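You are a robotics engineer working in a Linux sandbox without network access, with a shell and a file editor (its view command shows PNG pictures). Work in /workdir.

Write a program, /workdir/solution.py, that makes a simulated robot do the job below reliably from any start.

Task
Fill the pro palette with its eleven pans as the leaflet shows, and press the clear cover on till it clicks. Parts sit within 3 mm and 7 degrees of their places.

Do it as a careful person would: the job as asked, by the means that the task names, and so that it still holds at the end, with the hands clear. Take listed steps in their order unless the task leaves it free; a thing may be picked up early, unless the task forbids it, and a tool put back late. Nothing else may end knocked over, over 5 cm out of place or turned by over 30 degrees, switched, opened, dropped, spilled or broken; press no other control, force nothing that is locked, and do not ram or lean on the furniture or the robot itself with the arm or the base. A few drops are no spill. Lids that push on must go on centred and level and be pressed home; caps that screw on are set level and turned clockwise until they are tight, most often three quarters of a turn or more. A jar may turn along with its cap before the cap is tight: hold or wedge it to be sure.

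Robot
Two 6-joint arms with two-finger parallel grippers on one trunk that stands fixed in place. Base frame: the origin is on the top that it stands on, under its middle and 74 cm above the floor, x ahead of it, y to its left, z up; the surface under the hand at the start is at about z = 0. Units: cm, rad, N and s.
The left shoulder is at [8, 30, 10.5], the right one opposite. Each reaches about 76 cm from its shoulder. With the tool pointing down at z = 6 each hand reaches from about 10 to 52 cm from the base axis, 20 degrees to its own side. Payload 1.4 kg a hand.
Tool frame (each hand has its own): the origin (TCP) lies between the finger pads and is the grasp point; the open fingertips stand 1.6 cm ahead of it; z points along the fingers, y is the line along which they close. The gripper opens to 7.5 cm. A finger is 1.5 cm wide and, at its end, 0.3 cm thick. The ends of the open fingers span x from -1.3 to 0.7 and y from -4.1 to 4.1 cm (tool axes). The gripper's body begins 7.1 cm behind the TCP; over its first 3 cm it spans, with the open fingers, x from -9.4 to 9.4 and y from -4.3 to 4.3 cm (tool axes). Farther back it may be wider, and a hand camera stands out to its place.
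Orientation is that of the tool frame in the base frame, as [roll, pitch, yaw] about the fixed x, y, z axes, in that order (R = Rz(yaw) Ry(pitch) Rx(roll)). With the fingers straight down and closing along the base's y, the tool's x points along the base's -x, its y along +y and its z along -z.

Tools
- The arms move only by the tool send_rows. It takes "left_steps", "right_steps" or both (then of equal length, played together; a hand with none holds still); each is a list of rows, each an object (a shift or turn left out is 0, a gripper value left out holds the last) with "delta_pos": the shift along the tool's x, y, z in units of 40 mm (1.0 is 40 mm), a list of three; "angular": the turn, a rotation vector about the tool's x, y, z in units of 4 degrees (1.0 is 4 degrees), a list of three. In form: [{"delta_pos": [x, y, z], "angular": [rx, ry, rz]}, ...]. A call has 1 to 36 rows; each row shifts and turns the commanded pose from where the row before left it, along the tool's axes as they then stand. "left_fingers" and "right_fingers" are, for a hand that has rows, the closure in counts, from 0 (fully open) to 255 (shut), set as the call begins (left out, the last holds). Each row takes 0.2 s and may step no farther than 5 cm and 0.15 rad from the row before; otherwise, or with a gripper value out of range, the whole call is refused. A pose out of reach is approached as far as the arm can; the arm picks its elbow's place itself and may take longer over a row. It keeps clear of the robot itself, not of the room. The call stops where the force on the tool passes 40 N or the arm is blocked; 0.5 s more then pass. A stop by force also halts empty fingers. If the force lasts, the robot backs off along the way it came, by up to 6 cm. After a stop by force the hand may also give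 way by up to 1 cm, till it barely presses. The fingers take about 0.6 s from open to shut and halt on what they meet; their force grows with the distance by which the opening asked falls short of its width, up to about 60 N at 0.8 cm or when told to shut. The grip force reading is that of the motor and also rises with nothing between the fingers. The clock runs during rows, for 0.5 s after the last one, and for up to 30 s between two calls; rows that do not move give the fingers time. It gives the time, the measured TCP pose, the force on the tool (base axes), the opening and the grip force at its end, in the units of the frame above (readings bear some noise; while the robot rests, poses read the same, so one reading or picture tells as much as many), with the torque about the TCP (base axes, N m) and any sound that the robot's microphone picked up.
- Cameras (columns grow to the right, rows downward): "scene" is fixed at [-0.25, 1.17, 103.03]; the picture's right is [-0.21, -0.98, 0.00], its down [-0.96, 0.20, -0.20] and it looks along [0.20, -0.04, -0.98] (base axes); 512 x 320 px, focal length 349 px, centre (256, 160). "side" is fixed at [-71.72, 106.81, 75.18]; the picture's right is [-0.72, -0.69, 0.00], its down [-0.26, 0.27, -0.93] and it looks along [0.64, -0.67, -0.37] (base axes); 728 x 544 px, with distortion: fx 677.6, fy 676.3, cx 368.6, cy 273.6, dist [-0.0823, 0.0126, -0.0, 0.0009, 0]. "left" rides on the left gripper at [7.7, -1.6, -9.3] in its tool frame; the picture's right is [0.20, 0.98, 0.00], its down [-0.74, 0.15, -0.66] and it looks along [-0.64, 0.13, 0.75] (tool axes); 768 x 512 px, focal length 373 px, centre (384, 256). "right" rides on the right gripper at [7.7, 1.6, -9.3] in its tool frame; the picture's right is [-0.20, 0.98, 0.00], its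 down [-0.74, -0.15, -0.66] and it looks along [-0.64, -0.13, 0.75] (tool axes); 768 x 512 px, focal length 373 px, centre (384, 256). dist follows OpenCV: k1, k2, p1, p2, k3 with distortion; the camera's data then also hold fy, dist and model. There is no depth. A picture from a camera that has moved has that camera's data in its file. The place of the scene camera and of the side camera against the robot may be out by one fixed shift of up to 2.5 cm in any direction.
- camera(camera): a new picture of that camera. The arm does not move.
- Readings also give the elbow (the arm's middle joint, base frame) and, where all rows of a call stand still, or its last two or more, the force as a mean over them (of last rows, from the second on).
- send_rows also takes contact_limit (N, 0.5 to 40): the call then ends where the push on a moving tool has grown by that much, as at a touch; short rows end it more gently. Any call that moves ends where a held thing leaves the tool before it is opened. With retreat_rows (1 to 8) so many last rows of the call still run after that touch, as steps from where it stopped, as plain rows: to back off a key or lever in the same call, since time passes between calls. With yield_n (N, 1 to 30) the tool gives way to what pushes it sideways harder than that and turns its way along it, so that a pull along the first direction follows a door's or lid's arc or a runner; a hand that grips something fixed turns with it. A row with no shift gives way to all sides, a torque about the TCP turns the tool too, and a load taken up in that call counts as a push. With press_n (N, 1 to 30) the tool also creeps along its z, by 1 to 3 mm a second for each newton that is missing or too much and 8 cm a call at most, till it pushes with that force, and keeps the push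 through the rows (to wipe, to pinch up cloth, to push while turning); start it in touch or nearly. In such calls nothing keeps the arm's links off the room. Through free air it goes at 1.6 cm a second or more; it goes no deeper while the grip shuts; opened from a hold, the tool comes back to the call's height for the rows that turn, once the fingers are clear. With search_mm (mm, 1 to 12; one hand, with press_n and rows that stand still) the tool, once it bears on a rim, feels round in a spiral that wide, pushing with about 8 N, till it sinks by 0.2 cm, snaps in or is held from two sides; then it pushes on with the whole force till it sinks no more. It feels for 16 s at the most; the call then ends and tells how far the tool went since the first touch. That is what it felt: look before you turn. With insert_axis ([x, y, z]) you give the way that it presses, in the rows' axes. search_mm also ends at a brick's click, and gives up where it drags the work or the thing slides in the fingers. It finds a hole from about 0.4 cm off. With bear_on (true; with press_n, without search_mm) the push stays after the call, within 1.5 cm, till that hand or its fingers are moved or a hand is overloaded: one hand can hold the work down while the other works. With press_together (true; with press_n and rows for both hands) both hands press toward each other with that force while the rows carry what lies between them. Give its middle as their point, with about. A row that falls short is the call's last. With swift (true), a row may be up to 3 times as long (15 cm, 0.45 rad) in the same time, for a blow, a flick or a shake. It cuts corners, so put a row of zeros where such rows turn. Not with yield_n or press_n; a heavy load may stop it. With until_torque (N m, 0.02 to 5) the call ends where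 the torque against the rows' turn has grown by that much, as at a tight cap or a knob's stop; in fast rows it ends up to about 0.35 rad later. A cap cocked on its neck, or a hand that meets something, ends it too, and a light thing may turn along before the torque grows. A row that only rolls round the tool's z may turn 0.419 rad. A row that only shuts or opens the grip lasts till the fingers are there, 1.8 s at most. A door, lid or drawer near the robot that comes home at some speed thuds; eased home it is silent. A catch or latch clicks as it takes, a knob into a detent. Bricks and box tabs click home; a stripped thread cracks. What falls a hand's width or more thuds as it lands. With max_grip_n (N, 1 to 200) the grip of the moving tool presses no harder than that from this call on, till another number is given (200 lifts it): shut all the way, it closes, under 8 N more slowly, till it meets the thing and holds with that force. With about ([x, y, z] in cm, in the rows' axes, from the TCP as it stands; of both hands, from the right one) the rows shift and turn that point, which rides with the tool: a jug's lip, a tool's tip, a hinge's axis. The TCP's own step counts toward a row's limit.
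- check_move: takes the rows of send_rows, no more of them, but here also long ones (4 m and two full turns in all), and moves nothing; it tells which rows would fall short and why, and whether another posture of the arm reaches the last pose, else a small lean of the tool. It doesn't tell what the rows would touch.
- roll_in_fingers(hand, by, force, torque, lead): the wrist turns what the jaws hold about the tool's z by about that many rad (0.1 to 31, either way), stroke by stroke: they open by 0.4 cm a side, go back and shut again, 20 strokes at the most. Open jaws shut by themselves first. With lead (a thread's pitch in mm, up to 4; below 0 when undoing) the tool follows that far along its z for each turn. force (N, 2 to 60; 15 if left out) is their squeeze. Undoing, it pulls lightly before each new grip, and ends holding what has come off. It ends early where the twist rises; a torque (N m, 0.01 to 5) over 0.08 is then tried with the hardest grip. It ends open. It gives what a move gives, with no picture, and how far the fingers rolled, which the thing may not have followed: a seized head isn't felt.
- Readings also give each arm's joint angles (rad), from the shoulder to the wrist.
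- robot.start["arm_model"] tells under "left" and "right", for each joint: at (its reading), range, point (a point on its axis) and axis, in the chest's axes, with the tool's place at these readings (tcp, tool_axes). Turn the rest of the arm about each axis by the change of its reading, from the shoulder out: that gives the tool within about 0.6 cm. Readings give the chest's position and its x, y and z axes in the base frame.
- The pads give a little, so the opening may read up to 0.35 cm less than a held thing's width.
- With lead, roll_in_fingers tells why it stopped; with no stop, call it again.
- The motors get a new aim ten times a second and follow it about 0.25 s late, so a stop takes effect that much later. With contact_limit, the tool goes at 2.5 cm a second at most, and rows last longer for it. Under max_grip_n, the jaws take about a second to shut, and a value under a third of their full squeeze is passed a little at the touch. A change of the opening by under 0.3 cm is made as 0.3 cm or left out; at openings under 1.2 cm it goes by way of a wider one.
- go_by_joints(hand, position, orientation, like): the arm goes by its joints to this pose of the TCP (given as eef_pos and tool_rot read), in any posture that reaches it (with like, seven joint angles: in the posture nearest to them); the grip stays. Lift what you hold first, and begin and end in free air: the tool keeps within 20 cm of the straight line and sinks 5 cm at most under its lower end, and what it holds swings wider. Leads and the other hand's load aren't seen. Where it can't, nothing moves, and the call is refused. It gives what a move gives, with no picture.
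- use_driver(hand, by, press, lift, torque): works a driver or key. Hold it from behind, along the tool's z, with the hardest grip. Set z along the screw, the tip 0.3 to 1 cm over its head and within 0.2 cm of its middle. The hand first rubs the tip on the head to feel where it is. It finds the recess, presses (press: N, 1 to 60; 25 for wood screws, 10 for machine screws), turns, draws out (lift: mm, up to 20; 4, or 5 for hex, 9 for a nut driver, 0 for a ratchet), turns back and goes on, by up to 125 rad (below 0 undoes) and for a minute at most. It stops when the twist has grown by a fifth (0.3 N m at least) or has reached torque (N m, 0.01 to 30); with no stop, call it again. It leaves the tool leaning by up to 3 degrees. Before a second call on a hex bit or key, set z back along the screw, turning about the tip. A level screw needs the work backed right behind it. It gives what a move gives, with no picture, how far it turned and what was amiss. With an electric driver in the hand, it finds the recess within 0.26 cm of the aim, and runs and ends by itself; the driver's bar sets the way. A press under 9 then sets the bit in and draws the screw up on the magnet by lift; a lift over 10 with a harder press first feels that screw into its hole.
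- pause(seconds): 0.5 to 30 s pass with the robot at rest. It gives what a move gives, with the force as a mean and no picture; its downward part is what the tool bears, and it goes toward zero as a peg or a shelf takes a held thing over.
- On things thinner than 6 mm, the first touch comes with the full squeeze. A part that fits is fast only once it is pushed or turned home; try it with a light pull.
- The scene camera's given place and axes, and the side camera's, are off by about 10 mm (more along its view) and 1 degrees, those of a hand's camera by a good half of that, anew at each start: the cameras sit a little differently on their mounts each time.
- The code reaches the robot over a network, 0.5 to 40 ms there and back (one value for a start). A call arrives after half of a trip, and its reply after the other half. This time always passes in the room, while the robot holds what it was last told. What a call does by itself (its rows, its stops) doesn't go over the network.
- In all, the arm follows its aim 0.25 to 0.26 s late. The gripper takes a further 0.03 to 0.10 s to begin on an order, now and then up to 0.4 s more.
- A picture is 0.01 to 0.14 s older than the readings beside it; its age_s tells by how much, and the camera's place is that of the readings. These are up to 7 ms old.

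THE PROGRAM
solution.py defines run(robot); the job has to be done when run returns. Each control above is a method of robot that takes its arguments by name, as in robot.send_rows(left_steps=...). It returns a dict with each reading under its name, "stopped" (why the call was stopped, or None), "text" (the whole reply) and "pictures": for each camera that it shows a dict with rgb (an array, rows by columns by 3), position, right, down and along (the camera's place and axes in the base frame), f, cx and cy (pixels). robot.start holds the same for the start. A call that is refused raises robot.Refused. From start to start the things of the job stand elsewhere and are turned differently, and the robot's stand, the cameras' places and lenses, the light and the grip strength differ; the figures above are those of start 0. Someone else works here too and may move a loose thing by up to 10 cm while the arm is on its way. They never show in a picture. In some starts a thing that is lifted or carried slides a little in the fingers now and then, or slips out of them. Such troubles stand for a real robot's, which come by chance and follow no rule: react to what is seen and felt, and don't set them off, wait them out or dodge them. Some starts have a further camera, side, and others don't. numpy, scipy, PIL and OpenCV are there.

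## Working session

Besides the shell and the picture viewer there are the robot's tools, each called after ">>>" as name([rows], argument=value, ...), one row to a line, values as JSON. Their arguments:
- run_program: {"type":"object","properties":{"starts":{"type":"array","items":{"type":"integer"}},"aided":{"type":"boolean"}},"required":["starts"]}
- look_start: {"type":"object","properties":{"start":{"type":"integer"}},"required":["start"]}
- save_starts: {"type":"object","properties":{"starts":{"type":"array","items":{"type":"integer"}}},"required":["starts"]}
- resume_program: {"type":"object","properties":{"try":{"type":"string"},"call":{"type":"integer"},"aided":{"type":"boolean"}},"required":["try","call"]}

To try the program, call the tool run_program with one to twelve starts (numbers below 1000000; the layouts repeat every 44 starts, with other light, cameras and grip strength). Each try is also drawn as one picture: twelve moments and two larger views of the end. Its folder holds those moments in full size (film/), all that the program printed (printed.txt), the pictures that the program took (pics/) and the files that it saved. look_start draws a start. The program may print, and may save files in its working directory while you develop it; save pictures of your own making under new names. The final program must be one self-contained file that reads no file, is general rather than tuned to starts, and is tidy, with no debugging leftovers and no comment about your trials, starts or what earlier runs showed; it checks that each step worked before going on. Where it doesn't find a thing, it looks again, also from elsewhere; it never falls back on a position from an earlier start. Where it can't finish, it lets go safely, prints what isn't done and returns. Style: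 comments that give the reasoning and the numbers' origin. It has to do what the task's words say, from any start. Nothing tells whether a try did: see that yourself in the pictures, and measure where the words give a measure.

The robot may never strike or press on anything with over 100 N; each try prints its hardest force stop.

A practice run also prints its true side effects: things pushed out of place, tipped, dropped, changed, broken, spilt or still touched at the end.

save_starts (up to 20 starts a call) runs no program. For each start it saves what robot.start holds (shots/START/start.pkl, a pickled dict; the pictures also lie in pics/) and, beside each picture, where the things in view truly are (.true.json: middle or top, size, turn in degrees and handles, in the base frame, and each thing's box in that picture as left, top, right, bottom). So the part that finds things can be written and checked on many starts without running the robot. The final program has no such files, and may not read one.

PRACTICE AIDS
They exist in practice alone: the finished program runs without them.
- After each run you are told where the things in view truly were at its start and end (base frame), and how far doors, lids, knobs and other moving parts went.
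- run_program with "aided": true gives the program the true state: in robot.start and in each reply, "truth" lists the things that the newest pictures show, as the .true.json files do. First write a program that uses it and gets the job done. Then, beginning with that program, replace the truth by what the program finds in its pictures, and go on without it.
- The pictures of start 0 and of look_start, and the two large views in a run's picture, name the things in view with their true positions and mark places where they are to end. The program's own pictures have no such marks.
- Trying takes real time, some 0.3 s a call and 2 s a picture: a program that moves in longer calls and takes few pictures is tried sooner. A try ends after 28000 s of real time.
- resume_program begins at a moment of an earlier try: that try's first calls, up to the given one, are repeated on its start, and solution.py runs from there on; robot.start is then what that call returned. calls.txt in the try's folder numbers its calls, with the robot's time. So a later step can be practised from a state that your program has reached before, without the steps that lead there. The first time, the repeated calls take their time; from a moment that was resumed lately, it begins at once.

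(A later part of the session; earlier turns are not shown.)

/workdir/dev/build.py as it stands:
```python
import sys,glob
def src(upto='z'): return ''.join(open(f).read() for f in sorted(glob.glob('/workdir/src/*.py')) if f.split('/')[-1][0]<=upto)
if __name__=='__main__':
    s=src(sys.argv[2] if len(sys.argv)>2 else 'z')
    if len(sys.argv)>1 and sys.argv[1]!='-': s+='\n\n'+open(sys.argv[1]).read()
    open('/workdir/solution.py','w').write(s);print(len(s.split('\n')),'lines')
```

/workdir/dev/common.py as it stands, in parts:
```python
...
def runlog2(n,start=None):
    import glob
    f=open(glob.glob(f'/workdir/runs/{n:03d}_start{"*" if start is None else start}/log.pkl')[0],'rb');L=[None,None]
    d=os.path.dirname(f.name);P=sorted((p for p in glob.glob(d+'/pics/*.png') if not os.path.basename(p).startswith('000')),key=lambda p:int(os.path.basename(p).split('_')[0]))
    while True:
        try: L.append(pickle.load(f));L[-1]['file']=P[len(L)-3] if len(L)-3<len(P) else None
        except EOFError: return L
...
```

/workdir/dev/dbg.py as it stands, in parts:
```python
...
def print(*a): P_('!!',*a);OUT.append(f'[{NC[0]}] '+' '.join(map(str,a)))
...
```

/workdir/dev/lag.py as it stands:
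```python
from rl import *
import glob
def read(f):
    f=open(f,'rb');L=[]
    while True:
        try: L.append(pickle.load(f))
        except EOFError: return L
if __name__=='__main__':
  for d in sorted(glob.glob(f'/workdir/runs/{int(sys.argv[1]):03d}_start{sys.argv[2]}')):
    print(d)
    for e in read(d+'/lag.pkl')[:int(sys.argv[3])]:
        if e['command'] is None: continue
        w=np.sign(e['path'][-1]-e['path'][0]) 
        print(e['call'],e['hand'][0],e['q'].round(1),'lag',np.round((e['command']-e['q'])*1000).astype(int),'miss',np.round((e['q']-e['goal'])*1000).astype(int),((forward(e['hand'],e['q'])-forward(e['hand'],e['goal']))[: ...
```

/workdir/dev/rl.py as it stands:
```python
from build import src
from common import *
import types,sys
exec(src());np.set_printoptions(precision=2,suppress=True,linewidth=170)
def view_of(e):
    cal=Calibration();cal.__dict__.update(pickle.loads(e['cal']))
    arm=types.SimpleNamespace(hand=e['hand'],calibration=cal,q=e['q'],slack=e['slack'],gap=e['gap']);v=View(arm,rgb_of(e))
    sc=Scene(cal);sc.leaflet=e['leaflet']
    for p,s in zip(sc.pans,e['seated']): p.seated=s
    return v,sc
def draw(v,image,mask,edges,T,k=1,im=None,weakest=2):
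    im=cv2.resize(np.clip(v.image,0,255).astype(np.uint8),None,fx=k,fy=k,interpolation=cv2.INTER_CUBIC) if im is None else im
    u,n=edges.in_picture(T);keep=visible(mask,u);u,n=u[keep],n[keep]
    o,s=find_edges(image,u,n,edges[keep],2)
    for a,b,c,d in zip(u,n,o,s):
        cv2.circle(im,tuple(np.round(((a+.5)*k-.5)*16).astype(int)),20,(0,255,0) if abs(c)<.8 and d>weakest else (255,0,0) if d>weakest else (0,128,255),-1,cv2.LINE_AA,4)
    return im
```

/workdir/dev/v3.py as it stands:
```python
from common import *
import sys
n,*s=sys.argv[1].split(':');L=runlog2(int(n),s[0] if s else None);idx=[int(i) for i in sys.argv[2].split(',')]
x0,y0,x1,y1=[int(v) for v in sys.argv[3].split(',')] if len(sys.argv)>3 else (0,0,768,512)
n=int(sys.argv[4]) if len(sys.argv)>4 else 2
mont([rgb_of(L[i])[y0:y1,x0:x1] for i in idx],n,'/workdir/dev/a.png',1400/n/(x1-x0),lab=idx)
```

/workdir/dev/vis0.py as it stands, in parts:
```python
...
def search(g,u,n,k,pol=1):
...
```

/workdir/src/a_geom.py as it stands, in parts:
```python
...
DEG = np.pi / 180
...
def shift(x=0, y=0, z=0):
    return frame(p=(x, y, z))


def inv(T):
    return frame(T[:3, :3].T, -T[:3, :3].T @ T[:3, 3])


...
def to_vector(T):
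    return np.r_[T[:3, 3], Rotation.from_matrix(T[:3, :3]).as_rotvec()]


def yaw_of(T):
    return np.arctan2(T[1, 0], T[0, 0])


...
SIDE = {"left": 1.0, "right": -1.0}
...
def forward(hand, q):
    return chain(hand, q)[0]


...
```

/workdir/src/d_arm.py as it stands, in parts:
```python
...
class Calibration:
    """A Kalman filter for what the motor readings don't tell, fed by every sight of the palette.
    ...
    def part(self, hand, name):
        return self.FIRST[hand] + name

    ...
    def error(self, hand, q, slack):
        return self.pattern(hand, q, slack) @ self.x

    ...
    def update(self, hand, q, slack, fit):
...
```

```bash
cd /workdir/runs; for s in 4 6 37; do echo == $s; grep -B2 -A3 "no clear way" 018_start$s/dbg.txt | grep -v "trim\|^--" | cut -c1-250; done; echo == 21; grep -B12 -A3 "no way to" 018_start21/dbg.txt | cut -c1-160; echo == 34;  grep -B22 "didn't go into" 018_start34/dbg.txt | cut -c1-160
```

```text
== 4
[184]    home red lip pan True 0.05 -0.02 0.5 0.2
[184] grip green shadow pan at [ 2.6 -7.3  1.7] tilt 0 right pitch -15 gap 3.3 cost 2.6 direct cpu 19
[184] !! Setback: there is no clear way for the right arm
[184] grip green shadow pan at [ 2.6 -7.3  1.7] tilt 0 right pitch -15 gap 3.3 cost 2.6 direct cpu 24
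[186] look 43 r [ 2.7 -7.3  7.1]  - 
[190]     send_rows {} None right hand out of reach, approached as far as the arm can: row 1 (row 1: the arm would meet the robot's body; short by 0.9 cm and 0.035 rad)
== 6
[229]    home green shadow pan True 0.04 -0.05 0.3 0.0
[229] grip purple shadow pan at [ 1.  13.3  1.5] tilt 0 right pitch 0 gap 4.4 cost 0.0 direct cpu 23
[229] !! Setback: there is no clear way for the right arm
[229] grip purple shadow pan at [ 1.  13.3  1.5] tilt 0 right pitch 8 gap 4.4 cost 0.2 direct cpu 24
[229] !! Setback: there is no clear way for the right arm
[229] grip purple shadow pan at [ 1.  13.3  1.5] tilt 0 right pitch 8 gap 4.4 cost 0.2 direct cpu 27
[231] look 53 r [ 0.9 13.1  7.1]  - 
[238] look 54 r [ 17.2 -11.8   7.9] pal 0.92/311 s1.6 corr 0.05 0.1 held d 0.20 0.4 depth 0.23 aside 0.16 up 3.08 tilt 0.4 turn 0.0
== 37
[293]    home teal shadow pan True 0.09 0.05 1.8 0.0
[293] grip yellow shadow pan at [-0.5 -9.6  1.6] tilt 0 right pitch -8 gap 4.4 cost 0.2 direct cpu 22
[294] !! Setback: there is no clear way for the right arm
[294] grip yellow shadow pan at [-0.5 -9.6  1.6] tilt 0 right pitch -8 gap 4.4 cost 0.2 direct cpu 24
[294] !! Setback: there is no clear way for the right arm
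[294] grip yellow shadow pan at [-0.5 -9.6  1.6] tilt 0 right pitch -8 gap 4.4 cost 0.2 direct cpu 26
[296] look 63 r [-0.3 -9.6  6.4]  - 
[297]     send_rows {} None right hand out of reach, approached as far as the arm can: row 1 (row 1: the arm would meet the robot's body; short by 1.1 cm and 0.0 rad)
[297] !! Setback: the right arm stopped: a row was out of reach
[300] grip yellow shadow pan at [ 0.  -9.5  1.5] tilt 0 right pitch -22 gap 4.4 cost 1.2 direct cpu 28
[300] !! Setback: there is no clear way for the right arm
[300] grip yellow shadow pan at [ 0.  -9.5  1.5] tilt 0 right pitch -22 gap 4.4 cost 1.2 direct cpu 29
[300] !! Setback: there is no clear way for the right arm
[300] grip yellow shadow pan at [ 0.  -9.5  1.5] tilt 0 right pitch -22 gap 4.4 cost 1.2 direct cpu 31
[302] look 64 r [ 0.5 -9.8  6.8]  - 
[303]     send_rows {} None right hand out of reach, approached as far as the arm can: row 3 (row 3: the arm would meet the robot's body; short by 0.6 cm and 0.0 rad)
[305] !! Setback: the right arm stopped: a row was out of reach
[307] grip yellow shadow pan at [-0.2 -9.6  1.6] tilt 0 right pitch -8 gap 4.4 cost 0.2 direct cpu 33
[307] !! Setback: there is no clear way for the right arm
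[307] grip yellow shadow pan at [-0.2 -9.6  1.6] tilt 0 right pitch -22 gap 4.4 cost 1.2 direct cpu 37
[310] look 65 r [ -0.3 -10.5   6.4]  - 
[318] look 66 r [ 21.4 -28.8   7.4] pal 0.91/358 s2.3 corr 0.11 0.2 held d 0.11 0.8 depth 0.43 aside 0.48 up 2.88 tilt 0.5 turn 0.0
== 21
[49] look 17 r [14.5  1.9 15.1]  - 
[49] grip contour pan at [14.2 11.   1.6] tilt 0 right pitch 0 gap 6.8 cost 0.0 direct cpu 13
[51] look 18 r [14.4 10.9  6.8]  - 
[53] look 19 r [14.4  1.9 15. ]  - 
[53] grip contour pan at [14.2 11.   1.6] tilt 0 right pitch 0 gap 6.8 cost 0.0 direct cpu 14
[55] look 20 r [14.4 10.9  6.8]  - 
[57] look 21 r [14.4  1.9 15.1]  - 
[57] grip contour pan at [14.3 11.   1.7] tilt 0 right pitch 0 gap 6.8 cost 0.0 direct cpu 14
[59] look 22 r [14.4 11.   6.8]  - 
[61] look 23 r [14.4  1.9 15. ]  - 
[61] grip contour pan at [14.3 11.   1.7] tilt 0 right pitch 0 gap 6.8 cost 0.0 direct cpu 15
[63] look 24 r [14.5 11.1  6.7]  - 
[63] !! Setback: no way to grip the contour pan was found
[65] look 25 r [14.4  1.8 14.9]  - 
[65] grip contour pan at [14.3 10.9  1.7] tilt 0 right pitch 0 gap 6.8 cost 0.0 direct cpu 15
[67] look 26 r [14.4 10.8  6.5] pal 0.94/118 s4.2 corr 0.29 0.6 
== 34
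[75] look 23 r [11.2 -6.6  6.8] pal 0.93/218 s1.4 corr 0.07 0.2 
[81] look 24 r [ 30.5 -11.2   7.4] pal 0.99/261 s2.2 corr 0.04 0.0 held d 0.25 1.2 depth 0.87 aside 0.23 up 3.33 tilt 1.3 turn 0.5
[83] look 25 r [ 30.5 -11.1   5.3] pal 1.00/259 s3.3 corr 0.07 0.1 held d 0.00 0.1 depth 0.87 aside 0.27 up 1.15 tilt 1.1 turn 0.1
[86]       trim 2 miss mm [-0.1  0.1] height 0.10
[87]       entered contour pan aside 0.06 up 0.31 stretch 1.000
[88] look 26 r [ 30.2 -11.2   4.5] pal 0.99/249 s4.4 corr 0.12 0.1 held d 0.00 0.9 depth 0.87 aside 0.06 up 0.43 tilt 0.7 turn 0.4
[91] look 27 r [ 30.3 -11.2   4.8] pal 0.99/250 s2.1 corr 0.05 0.1 held d 0.10 0.8 depth 0.94 aside 0.09 up 0.78 tilt 0.8 turn 0.4
[96]       trim 4 miss mm [-0.3  0.1] height 0.49
[97]       entered contour pan aside 0.12 up 0.49 stretch 0.992
[98] look 28 r [ 30.2 -11.2   4.5] pal 0.99/252 s1.7 corr 0.04 0.1 held d 0.09 0.5 depth 1.01 aside 0.19 up 0.56 tilt 0.7 turn 0.0
[101] look 29 r [ 30.5 -11.1   4.9] pal 0.99/256 s0.7 corr 0.02 0.0 held d 0.08 0.7 depth 1.08 aside 0.18 up 0.98 tilt 0.2 turn 0.0
[108]       trim 7 miss mm [1.1 1. ] height 0.30
[109]       entered contour pan aside 0.04 up 0.34 stretch 0.992
[110] look 30 r [ 30.4 -11.2   4.3] pal 0.98/244 s1.0 corr 0.03 0.1 held d 0.09 1.2 depth 1.15 aside 0.09 up 0.43 tilt 0.5 turn 0.6
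[113] look 31 r [ 30.7 -11.2   4.8] pal 0.98/250 s1.6 corr 0.02 0.0 held d 0.18 1.1 depth 1.29 aside 0.17 up 1.14 tilt 1.3 turn 0.5
[121]       trim 7 miss mm [-0.4  0.1] height 0.19
[122]       entered contour pan aside 0.02 up 0.72 stretch 0.984
[123] look 32 r [ 30.6 -11.3   4.5] pal 0.97/241 s1.7 corr 0.05 0.1 held d 0.17 1.0 depth 1.42 aside 0.16 up 0.89 tilt 0.4 turn 0.2
[126] look 33 r [ 30.7 -11.2   4.5] pal 0.99/244 s1.9 corr 0.04 0.0 held d 0.07 1.0 depth 1.37 aside 0.12 up 0.89 tilt 0.9 turn 0.4
[130]       trim 3 miss mm [-0.1  0.4] height 0.21
[131]       entered contour pan aside 0.09 up 0.70 stretch 1.004
[132] look 34 r [ 30.7 -11.3   4.4] pal 0.97/238 s3.3 corr 0.10 0.1 held d 0.04 0.7 depth 1.34 aside 0.12 up 0.76 tilt 1.0 turn 0.5
[133] !! Setback: the contour pan didn't go into its seat
```

```bash
cd /workdir; grep -l check_move dev/*.py runs/*/solution.py; ls -t dev | head -60 | tr '\n' ' '; f=$(grep -l check_move dev/*.py | head -1); cat $f | head -60; d=$(dirname $(grep -l check_move runs/*/solution.py | tail -1)); ls $d; head -c 1500 $d/printed.txt
```

```text
dev/e7.py
runs/004_start0/solution.py
runs/013_start0/solution.py
t10.py t13.py dbg.py ed.py t12.py a.png lag.py t11.py common.py q.py t15.py e8.py t14.py rl.py v3.py e.py t9.py e7.py t8.py t7.py mounts.pkl t6.py b.png t5.py v1.py t4.py e6.py x_common.py pr.sh e5.py t3.py t2.py v2.py e4.py t1.py build.py pf.py c.png e3.py fing.pkl fing2.py fing.py e2.py kf.py ba2.pkl ba2.py ba1.pkl ba1.py vis0.py e1.py lib0.py kin.py m3.png m2.png m1.png m0.png mont.py import pickle,re
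def run(robot):
    cal=Calibration();a=Arm(robot,'right',cal);a.resync();h='right';out=[]
    def pose(sw,r,z,roll,pitch=0): return frame(pointing_down((sw+roll)*DEG,pitch*DEG),(6+r*np.cos(sw*DEG),-30+r*np.sin(sw*DEG),z))
    def probe(tag,P):
        P=[forward(h,a.command)]+P
        r=robot.check_move(right_steps=[row(x,y) for x,y in zip(P,P[1:])]);t=r['text'];out.append((tag,P[1:],t));print(tag,t[:260].replace('\n',' | '))
    for z in (3,8,13):
        for roll in (0,45,90,-45,-90):
            probe(('in',z,roll),[pose(0,28,z,roll)]+[pose(0,r,z,roll) for r in range(26,3,-1)])
    for pitch in (-15,-30):
        probe(('inp',3,pitch),[pose(0,28,3,0)]+[pose(0,r,3,0,pitch) for r in range(26,3,-1)])
    for r in (20,26,30,36,42):
        for roll in (0,-90,90):
            probe(('post',r,roll),[pose(0,r,4,0),pose(40,r,4,roll)]+[pose(s,r,4,roll) for s in range(44,110,2)])
    pickle.dump(out,open('probe.pkl','wb'))
calls.txt
film
film.png
pics
printed.txt
probe.pkl
solution.py
('in', 3, 0) right hand would fall short: row 13, 14, 15, 16, 17, 18, 19, 20, 21, 22, 23, 24 (row 13: the arm would meet the robot's body; short by 1.0 cm and 0.0 rad; no clear posture reaches the last pose from here)
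('in', 3, 45) right hand would fall short: row 17, 18, 19, 20, 21, 22, 23, 24 (row 17: the arm would meet the robot's body; short by 0.8 cm and 0.0 rad; no clear posture reaches the last pose from here)
('in', 3, 90) right hand would fall short: row 16, 17, 18, 19, 20, 21, 22, 23, 24 (row 16: the arm would meet the robot's body; short by 1.0 cm and 0.0 rad; no clear posture reaches the last pose from here)
('in', 3, -45) right hand would fall short: row 19, 20, 21, 22, 23, 24 (row 19: the arm would meet the robot's body; short by 1.3 cm and 0.0 rad; no clear posture reaches the last pose from here)
('in', 3, -90) right hand would fall short: row 16, 17, 18, 19, 20, 21, 22, 23, 24 (row 16: the arm would meet the robot's body; short by 1.2 cm and 0.0 rad; no clear posture reaches the last pose from here)
('in', 8, 0) right hand would fall short: row 16, 17, 18, 19, 20, 21, 22, 23, 24 (row 16: the arm would meet the robot's body; short by 0.6 cm and 0.0 rad; no clear posture reaches the last pose from here)
('in', 8, 45) right hand would fall short: row 18, 19, 20, 21, 22, 23, 24 (row 18: the arm would meet the robot's body; short by 0.4 cm and 0.0 rad; no clear posture reaches the last pose from here)
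('in', 8, 90) right hand would fall short: row 17, 18, 19, 20, 
```

```bash
cd /workdir/dev; cat > t16.py <<'E'
from rl import *
import glob
for d in sorted(glob.glob('/workdir/runs/018_start*')):
    s=int(d.split('start')[1]);L=runlog2(18,s)[2:]
    tp=[e['truth'].get('pro palette') for e in L if e['truth'].get('pro palette')][0]['centre']
    cal=Calibration();cal.__dict__.update(pickle.loads(L[-1]['cal']))
    G=shift(tp[0],tp[1],2.8)@inv(cal.palette);o=[]
    for h in SIDE:
        E=[]
        for e in L:
            if e['hand']!=h: continue
            T=G@forward(h,e['q']+cal.error(h,e['q'],e['slack']));N=forward(h,e['q'])
            E.append(np.r_[(T-N)[:3,3],np.linalg.norm(to_vector(inv(N)@T)[3:])/DEG])
        E=np.array(E);o.append(f"{h[0]} mean {E.mean(0).round(1)} sd {E.std(0)[:3].round(1)} off {np.round(cal.x[cal.part(h,cal.OFFSET)]*1000).astype(int)}")
    print(s,'gauge',to_vector(inv(G))[[0,1]].round(1),round(yaw_of(G)/DEG,1),*o)
E
python t16.py
```

```text
18 gauge [0.1 0.2] 0.2 l mean [-0.6 -0.3 -0.2  0.9] sd [0.1 0.1 0.2] off [  6 -22   6 -12 -11   0] r mean [-0.3  0.2 -0.3  2. ] sd [0.1 0.1 0.1] off [-17   9   6  -4 -44  -2]
20 gauge [ 0.6 -0.1] -0.7 l mean [-0.3  0.4 -0.4  4.8] sd [0.2 0.2 0.1] off [-20  -9  14  -6   6  72] r mean [-0.1  0.3 -0.2  3. ] sd [0.1 0.3 0.1] off [  5   6  -5 -34  -1  21]
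21 gauge [ 1.1 -0.2] -0.5 l mean [-0.4 -0.2 -0.5  1.5] sd [0.1 0.2 0.2] off [-13  13 -10 -14   7  14] r mean [-0.3  0.7 -0.2  5.2] sd [0.4 0.6 0.1] off [  4   6  -4 -54 -12 -78]
27 gauge [ 1.  -0.1] 1.1 l mean [-0.3 -0.6 -0.1  4.4] sd [0.3 0.7 0.2] off [ 17  -4  -2 -61  -9  33] r mean [-0.1  0.1 -0.1  1.8] sd [0.  0.1 0.1] off [-15   7  -4  -9  30   3]
32 gauge [-0.6  0. ] 0.9 l mean [-0.1  0.1 -0.5  1.7] sd [0.1 0.1 0.2] off [  7   0  -6   5 -16  18] r mean [ 0.2 -1.  -0.5  3.3] sd [0.2 0.3 0.1] off [-29   0  16  41 -25   9]
34 gauge [-0.2 -0.1] 0.6 l mean [ 0.   0.  -0.2  2. ] sd [0.1 0.2 0.2] off [ 19   4 -17   1  25  -4] r mean [ 0.1 -0.4 -0.3  2.1] sd [0.2 0.2 0.1] off [ -4   2   0  14  20 -10]
37 gauge [-1.2  0.1] 1.7 l mean [ 0.   0.7 -0.6  3. ] sd [0.2 0.1 0.2] off [26 -2  8 15  1 40] r mean [ 0.3 -0.8 -0.3  4.7] sd [0.7 0.7 0.3] off [-41  -3   8  66 -20  -4]
4 gauge [0.6 0.2] 1.0 l mean [-1.  -0.8 -0.1  3.7] sd [0.3 0.2 0.3] off [  7 -15  20 -48 -47 -28] r mean [-0.1 -0.  -0.2  1.3] sd [0.1 0.1 0.1] off [-22   2   6  -6  -6  18]
40 gauge [-0.4  0.3] 1.5 l mean [-0.4 -0.2 -0.3  2.8] sd [0.2 0.1 0.2] off [  8 -13   1 -13 -33  23] r mean [ 0.2 -0.8 -0.6  3.5] sd [0.3 0.6 0.3] off [-39   8   7  37 -38   2]
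41 gauge [ 0.1 -0.1] 1.6 l mean [-0.7 -0.3 -0.2  2.6] sd [0.2 0.2 0.2] off [ 24 -12 -10 -26  -4  32] r mean [ 0.2 -0.4 -0.4  3.7] sd [0.3 0.3 0.1] off [-19   3 -10  19  19 -44]
5 gauge [ 0.8 -0.2] -0.7 l mean [-0.2 -0.2 -0.2  3. ] sd [0.1 0.2 0.2] off [ -5   4   4 -19  28  36] r mean [-0.4  0.7 -0.3  6.3] sd [0.2 0.4 0.1] off [   6    4   10  -47  -21 -101]
6 gauge [-0.   0.9] 1.7 l mean [-0.6 -0.4 -0.2  2.2] sd [0.3 0.2 0.1] off [ 13 -29  12 -30   0  17] r mean [-0.3 -0.8 -0.4  5. ] sd [0.2 0.5 0.2] off [-38  -1  -2  20 -53  54]
```

```bash
cd /workdir/dev; cat > t17.py <<'E'
from lag import *
import re
for s in (20,4,21,40,37):
    d=f'/workdir/runs/018_start{s}';L=read(d+'/lag.pkl')
    for c in [int(m) for m in re.findall(r'\[(\d+)\] !! Setback: the fingers didn',open(d+'/dbg.txt').read())]:
        print('==',s,c)
        for e in L:
            if c-5<=e['call']<=c and e['command'] is not None:
                print(e['call'],e['hand'][0],e['free'],e['q'].round(1),'moved',np.round((e['q']-e['q0'])*1000).astype(int),'lag',np.round((e['command']-e['q'])*1000).astype(int),'miss',np.round((e['q']-e['goal'])*1000).astype(int),((forward(e['hand'],e['q'])-forward(e['hand'],e['goal']))[:3,3]*10).round(0))
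E
python t17.py
```

```text
== 20 141
136 r True [0.6 0.8 0.9 1.5 1.6 1.9] moved [ 331  647 -967  312   -8 1647] lag [  6  17 -11   2 -13  11] miss [ 3  0 -4  5 -1 -3] [-1.  1.  1.]
138 r True [0.6 0.8 1.  1.3 1.6 1.9] moved [  -6  -13  146 -134   -3    3] lag [ -1 -25  -3   0 -10   9] miss [ -3   2  14 -10  -5   1] [-1. -1. -4.]
139 r True [0.6 0.8 1.  1.3 1.6 1.9] moved [ 4  0 -4  3  3  0] lag [  7 -26 -24  13  10   9] miss [ 1  2 10 -7 -2  0] [-1.  0. -3.]
140 r True [0.6 0.8 1.  1.4 1.6 1.9] moved [  1   0 -13   7   2   1] lag [  6 -26 -15   9   9   8] miss [ 2  2 -3 -1  0  2] [-0.  1.  0.]
141 r False [0.6 0.8 1.  1.3 1.6 1.9] moved [  0  -6  38 -35   1   0] lag [  6 -20  15 -16   8   8] miss [ 2 -7 -8 10  1  2] [-0.  1.  5.]
== 20 162
157 r True [ 0.9  0.6  1.2  1.4  1.6 -0.2] moved [  -1  -20 -133  153    0   -1] lag [  7 -26 -17   7  12   7] miss [ 1  2 -7  7  1  0] [-0.  0.  1.]
158 r True [0.8 0.6 1.3 1.3 1.6 0. ] moved [ -37  -79  111 -109  -20  227] lag [ -1 -25  10  -8 -10   9] miss [-3  1 -4  5 -4  2] [ 0. -0.  1.]
160 r True [0.8 0.6 1.4 1.2 1.6 0. ] moved [  2  14  81 -94   6   0] lag [ -2  22   7 -11  10 -13] miss [-1 -4  0  5  2  2] [-0. -1.  2.]
161 r False [0.8 0.6 1.4 1.1 1.6 0. ] moved [  0  19  35 -51  -6  -5] lag [ -3  14   6  -5  -9 -10] miss [ 0  5  1 -2 -4 -3] [-0.  0. -2.]
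162 r False [0.8 0.6 1.4 1.2 1.6 0. ] moved [ -3   0 -23  16   6   1] lag [ -1 -31  -3   1  10 -11] miss [ -3   6 -18  10   2  -1] [3. 1. 2.]
== 20 186
181 l True [ 0.5  0.8  0.9  1.   1.2 -0.7] moved [ 463  825 -926 -322 -331 -626] lag [  4   3  18 -30 -15  -8] miss [  7  11 -37  18   2  -5] [ 1. -4.  5.]
183 l True [ 0.5  0.8  1.1  0.8  1.2 -0.7] moved [ -12  -14  234 -197   -1    1] lag [ -8 -28   3  -8 -14  12] miss [-3 10 14 -9  1 -4] [-1.  2. -9.]
184 l True [ 0.5  0.8  1.1  0.8  1.2 -0.7] moved [  0   0 -17  10   0   9] lag [ -8 -32 -12   7 -15   5] miss [-3  9 -3  1  1  5] [ 0.  1. -4.]
185 l True [ 0.5  0.8  1.1  0.8  1.2 -0.7] moved [ 0 -3 -3  0 -3 -2] lag [ -7 -33  -9 -14 -13 -13] miss [-3  7 -6  1 -2  2] [ 1.  1. -2.]
186 l False [ 0.5  0.8  1.1  0.8  1.2 -0.7] moved [  0  -1  26 -32   1  -5] lag [ -8 -32  28 -25 -14  -8] miss [ -3  -1 -16  12  -1  -3] [2. 0. 5.]
== 4 66
62 r True [ 0.8  0.7  1.1  1.4  1.6 -0.1] moved [-242   24  -50   19    5   38] lag [  1  20 -14   9   6  10] miss [-11  -5   1  -1   3   0] [ 4. -3.  2.]
64 r True [ 0.8  0.7  1.2  1.3  1.6 -0. ] moved [  11    5  107 -109   -5    5] lag [  8  17  13 -10  -9   7] miss [-2  0 -2 -1 -2  3] [1. 0. 0.]
65 r False [ 0.8  0.7  1.2  1.2  1.6 -0.1] moved [  5   9  38 -47   3  -2] lag [  5  14  14  -7   7 -14] miss [ 3  3 -1 -4  1  1] [ 0.  2. -1.]
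66 r False [ 0.8  0.7  1.2  1.2  1.6 -0.1] moved [-6 -3 15  2  1 -2] lag [ -4 -25   4  10   6 -12] miss [-3  3  9 -1  2 -1] [-1. -3. -3.]
== 4 93
88 r True [0.8 0.9 0.8 1.5 1.4 1.6] moved [  59  578 -875  294 -150 1448] lag [  5  19 -17  15 -10   5] miss [ 3 -2  3 -7 -4  4] [-1.  2.  1.]
90 r True [0.8 0.9 0.9 1.3 1.4 1.6] moved [   1  -21  174 -140    5   -6] lag [  4 -25  -3   1   9 -15] miss [  3  -1  21 -15   0   1] [-2.  0. -5.]
91 r True [0.8 0.9 0.9 1.3 1.4 1.6] moved [  1   1 -24  20   0  -3] lag [  3 -26 -13   6   9 -11] miss [ 4  1 -3  5  0 -2] [-2.  1.  1.]
92 r False [0.8 0.9 1.  1.3 1.4 1.6] moved [ -6   0  47 -53   1   4] lag [ -8 -27  13  -7   7   5] miss [-2  0 -1 -2  1  2] [ 1. -0.  1.]
93 r False [0.8 0.9 1.  1.3 1.4 1.6] moved [  0  -3  24 -13   0  -1] lag [ -7 -26  -3   0   8 -14] miss [-3  0 14 -9  1  0] [ 0. -2. -4.]
== 21 292
288 r True [ 1.4  0.7  1.1  1.3  1.7 -1.9] moved [ 1290  1057 -1219   243   109 -2110] lag [  6  27 -24  11   9 -13] miss [  6 -12  14  -9   1  -1] [-3.  0.  2.]
290 r True [ 1.4  0.7  1.2  1.2  1.7 -1.9] moved [ -10   13   98 -110    1   -6] lag [ -3  19  20 -23   9  -8] miss [-3  2 -5 -1  2 -6] [2. 1. 1.]
291 r False [ 1.4  0.7  1.2  1.2  1.7 -1.9] moved [  0   2  44 -51   0   3] lag [ -3  23  13 -15   8  12] miss [-3 -3  3 -9  3 -3] [2. 1. 1.]
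292 r False [ 1.4  0.8  1.2  1.2  1.7 -1.9] moved [-1  9  4 10  1 11] lag [-2 14 19 -1  7  2] miss [-4 10 -2  7  4  8] [ 2. -3. -3.]
== 40 113
109 r True [0.7 0.9 0.9 1.2 1.7 0.7] moved [   4  -30  208 -168   -5    4] lag [  7 -31  11  -8 -12   8] miss [ 4  6  5 -4  0  2] [-2.  1. -4.]
110 r True [0.7 0.9 0.8 1.3 1.7 0.7] moved [  0  -2 -35  22  -4  -2] lag [  7 -31  19  -9  -8  10] miss [  3   4 -30  17  -4   0] [0. 3. 6.]
111 r True [0.7 0.9 0.9 1.2 1.7 0.7] moved [  1  -2  29 -16   6   2] lag [  7 -32  16 -13   8   8] miss [ 4  2 -1  2  3  2] [-1.  1. -1.]
112 r False [0.7 0.9 0.9 1.2 1.7 0.7] moved [  0  -8  62 -56  -4  -4] lag [  6 -27   6  -7 -10  -6] miss [ 4 -3  9 -5 -1 -2] [-2.  1. -1.]
113 r False [0.7 0.9 0.9 1.2 1.7 0.7] moved [ -9  14 -42  24   0  -2] lag [  0  11  12  -6 -11  -4] miss [ -4   6 -21  11  -1  -2] [ 2. -0.  2.]
== 40 185
180 l True [0.1 0.5 1.4 1.2 1.6 0. ] moved [  60  468 -359 -155    9   66] lag [  7  28 -45   8  10  16] miss [ -3  -6  17 -17   5   1] [-0.  2. -2.]
182 l True [0.1 0.5 1.6 1.1 1.6 0.1] moved [   3   21  137 -142    1    7] lag [ 8 20  0  1  9 12] miss [-3  4 13 -7  6  6] [-2.  2. -4.]
183 l True [0.1 0.5 1.5 1.1 1.6 0. ] moved [  1  -4 -10   3  -9 -16] lag [  8 -20 -32  20  -9  -3] miss [ -1   1   3  -4  -3 -10] [-0.  0. -1.]
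184 l False [0.1 0.5 1.6 1.  1.6 0. ] moved [  1  21  30 -42  -2   8] lag [ 8 15  4 -2 -7 18] miss [-1  9  4 -3 -5 -2] [-1. -0. -4.]
185 l False [0.1 0.5 1.5 1.1 1.6 0. ] moved [  1  -3 -37  27   0   4] lag [  8 -25  -9   6  -6  16] miss [ -1   4 -21  14  -5   1] [ 3. -1.  4.]
== 37 218
214 r True [0.6 0.8 0.9 1.3 1.6 0. ] moved [  147   818 -1139   287   -13  -409] lag [  5  25 -28  22 -10 -14] miss [  3 -13  14  -9  -2   0] [-1.  1.  2.]
216 r True [0.6 0.8 1.  1.2 1.6 0. ] moved [  2  24  83 -96  -3   4] lag [  6  13  23 -16  -7   8] miss [  2   5 -11   9  -5   1] [-1.  1.  1.]
217 r False [0.6 0.8 1.1 1.2 1.6 0. ] moved [  0   4  55 -53   2  -2] lag [  7   9  13 -11   8  10] miss [ 2  5  3  1 -3 -2] [-2.  0. -3.]
218 r False [0.6 0.8 1.  1.2 1.6 0. ] moved [  0  -1 -43  27   2   0] lag [ 7 10  4 -1  7 11] miss [  1  -2 -23  16  -2  -2] [1. 2. 6.]
```

```bash
cd /workdir/dev; cat > st.py <<'E'
import glob,re,sys,collections,numpy as np
E=collections.defaultdict(list);H=collections.defaultdict(list);D=collections.defaultdict(list)
for n in sys.argv[1:]:
  for f in sorted(glob.glob(f'/workdir/runs/{int(n):03d}_start*/dbg.txt')):
    cnt=0;first=True
    for l in open(f):
        if ' grip ' in l and ' at [' in l: cnt=0;first=True;name=re.search(r'grip (.*) at',l)[1]
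        m=re.search(r'depth (\S+)',l)
        if m and first: D[name].append(float(m[1]));first=False
        if 'entered' in l: cnt+=1
        m=re.search(r'home (.*) (True|False) (\S+) (\S+) (\S+)',l)
        if m and cnt: E[m[1]].append(cnt);H[m[1]].append([float(x) for x in m.groups()[2:]]);cnt=0
for k in E: h=np.array(H[k]);print(f'{k:18s}',''.join(map(str,E[k])),'up med %.2f sd %.2f'%(np.median(h[:,1]),h[:,1].std()),'aside %.2f tilt %.1f'%(np.median(h[:,0]),np.median(h[:,2])),'depth %.2f sd %.2f'%(np.mean(D[k]),np.std(D[k])))
E
python st.py 18; python v3.py 18:34 25,26,28,32,40,41 200,40,620,360 3
```

```text
highlighter pan    1121111111111111 up med -0.16 sd 0.09 aside 0.07 tilt 0.7 depth 0.72 sd 0.26
contour pan        2121111211111211 up med -0.11 sd 0.07 aside 0.04 tilt 0.9 depth 0.63 sd 0.19
face powder pan    111111111111 up med -0.02 sd 0.02 aside 0.05 tilt 0.3 depth 0.61 sd 0.17
orange lip pan     131231111111 up med -0.06 sd 0.02 aside 0.04 tilt 0.4 depth 0.67 sd 0.16
red lip pan        121111111111 up med 0.01 sd 0.02 aside 0.04 tilt 0.5 depth 0.67 sd 0.10
green shadow pan   111111111111 up med -0.01 sd 0.03 aside 0.06 tilt 0.5 depth 0.60 sd 0.17
purple shadow pan  11111111111 up med 0.00 sd 0.04 aside 0.08 tilt 1.1 depth 0.57 sd 0.23
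teal shadow pan    111121211111 up med -0.03 sd 0.06 aside 0.08 tilt 1.7 depth 0.74 sd 0.23
yellow shadow pan  111111111113 up med -0.02 sd 0.03 aside 0.05 tilt 0.6 depth 0.65 sd 0.15
blue shadow pan    111121112121 up med 0.04 sd 0.05 aside 0.10 tilt 2.2 depth 0.69 sd 0.16
pink lip pan       211121111111 up med -0.06 sd 0.07 aside 0.05 tilt 0.3 depth 0.71 sd 0.15
cover              1111111111 up med -0.02 sd 0.01 aside 0.02 tilt 0.2 depth -0.30 sd 0.18
```

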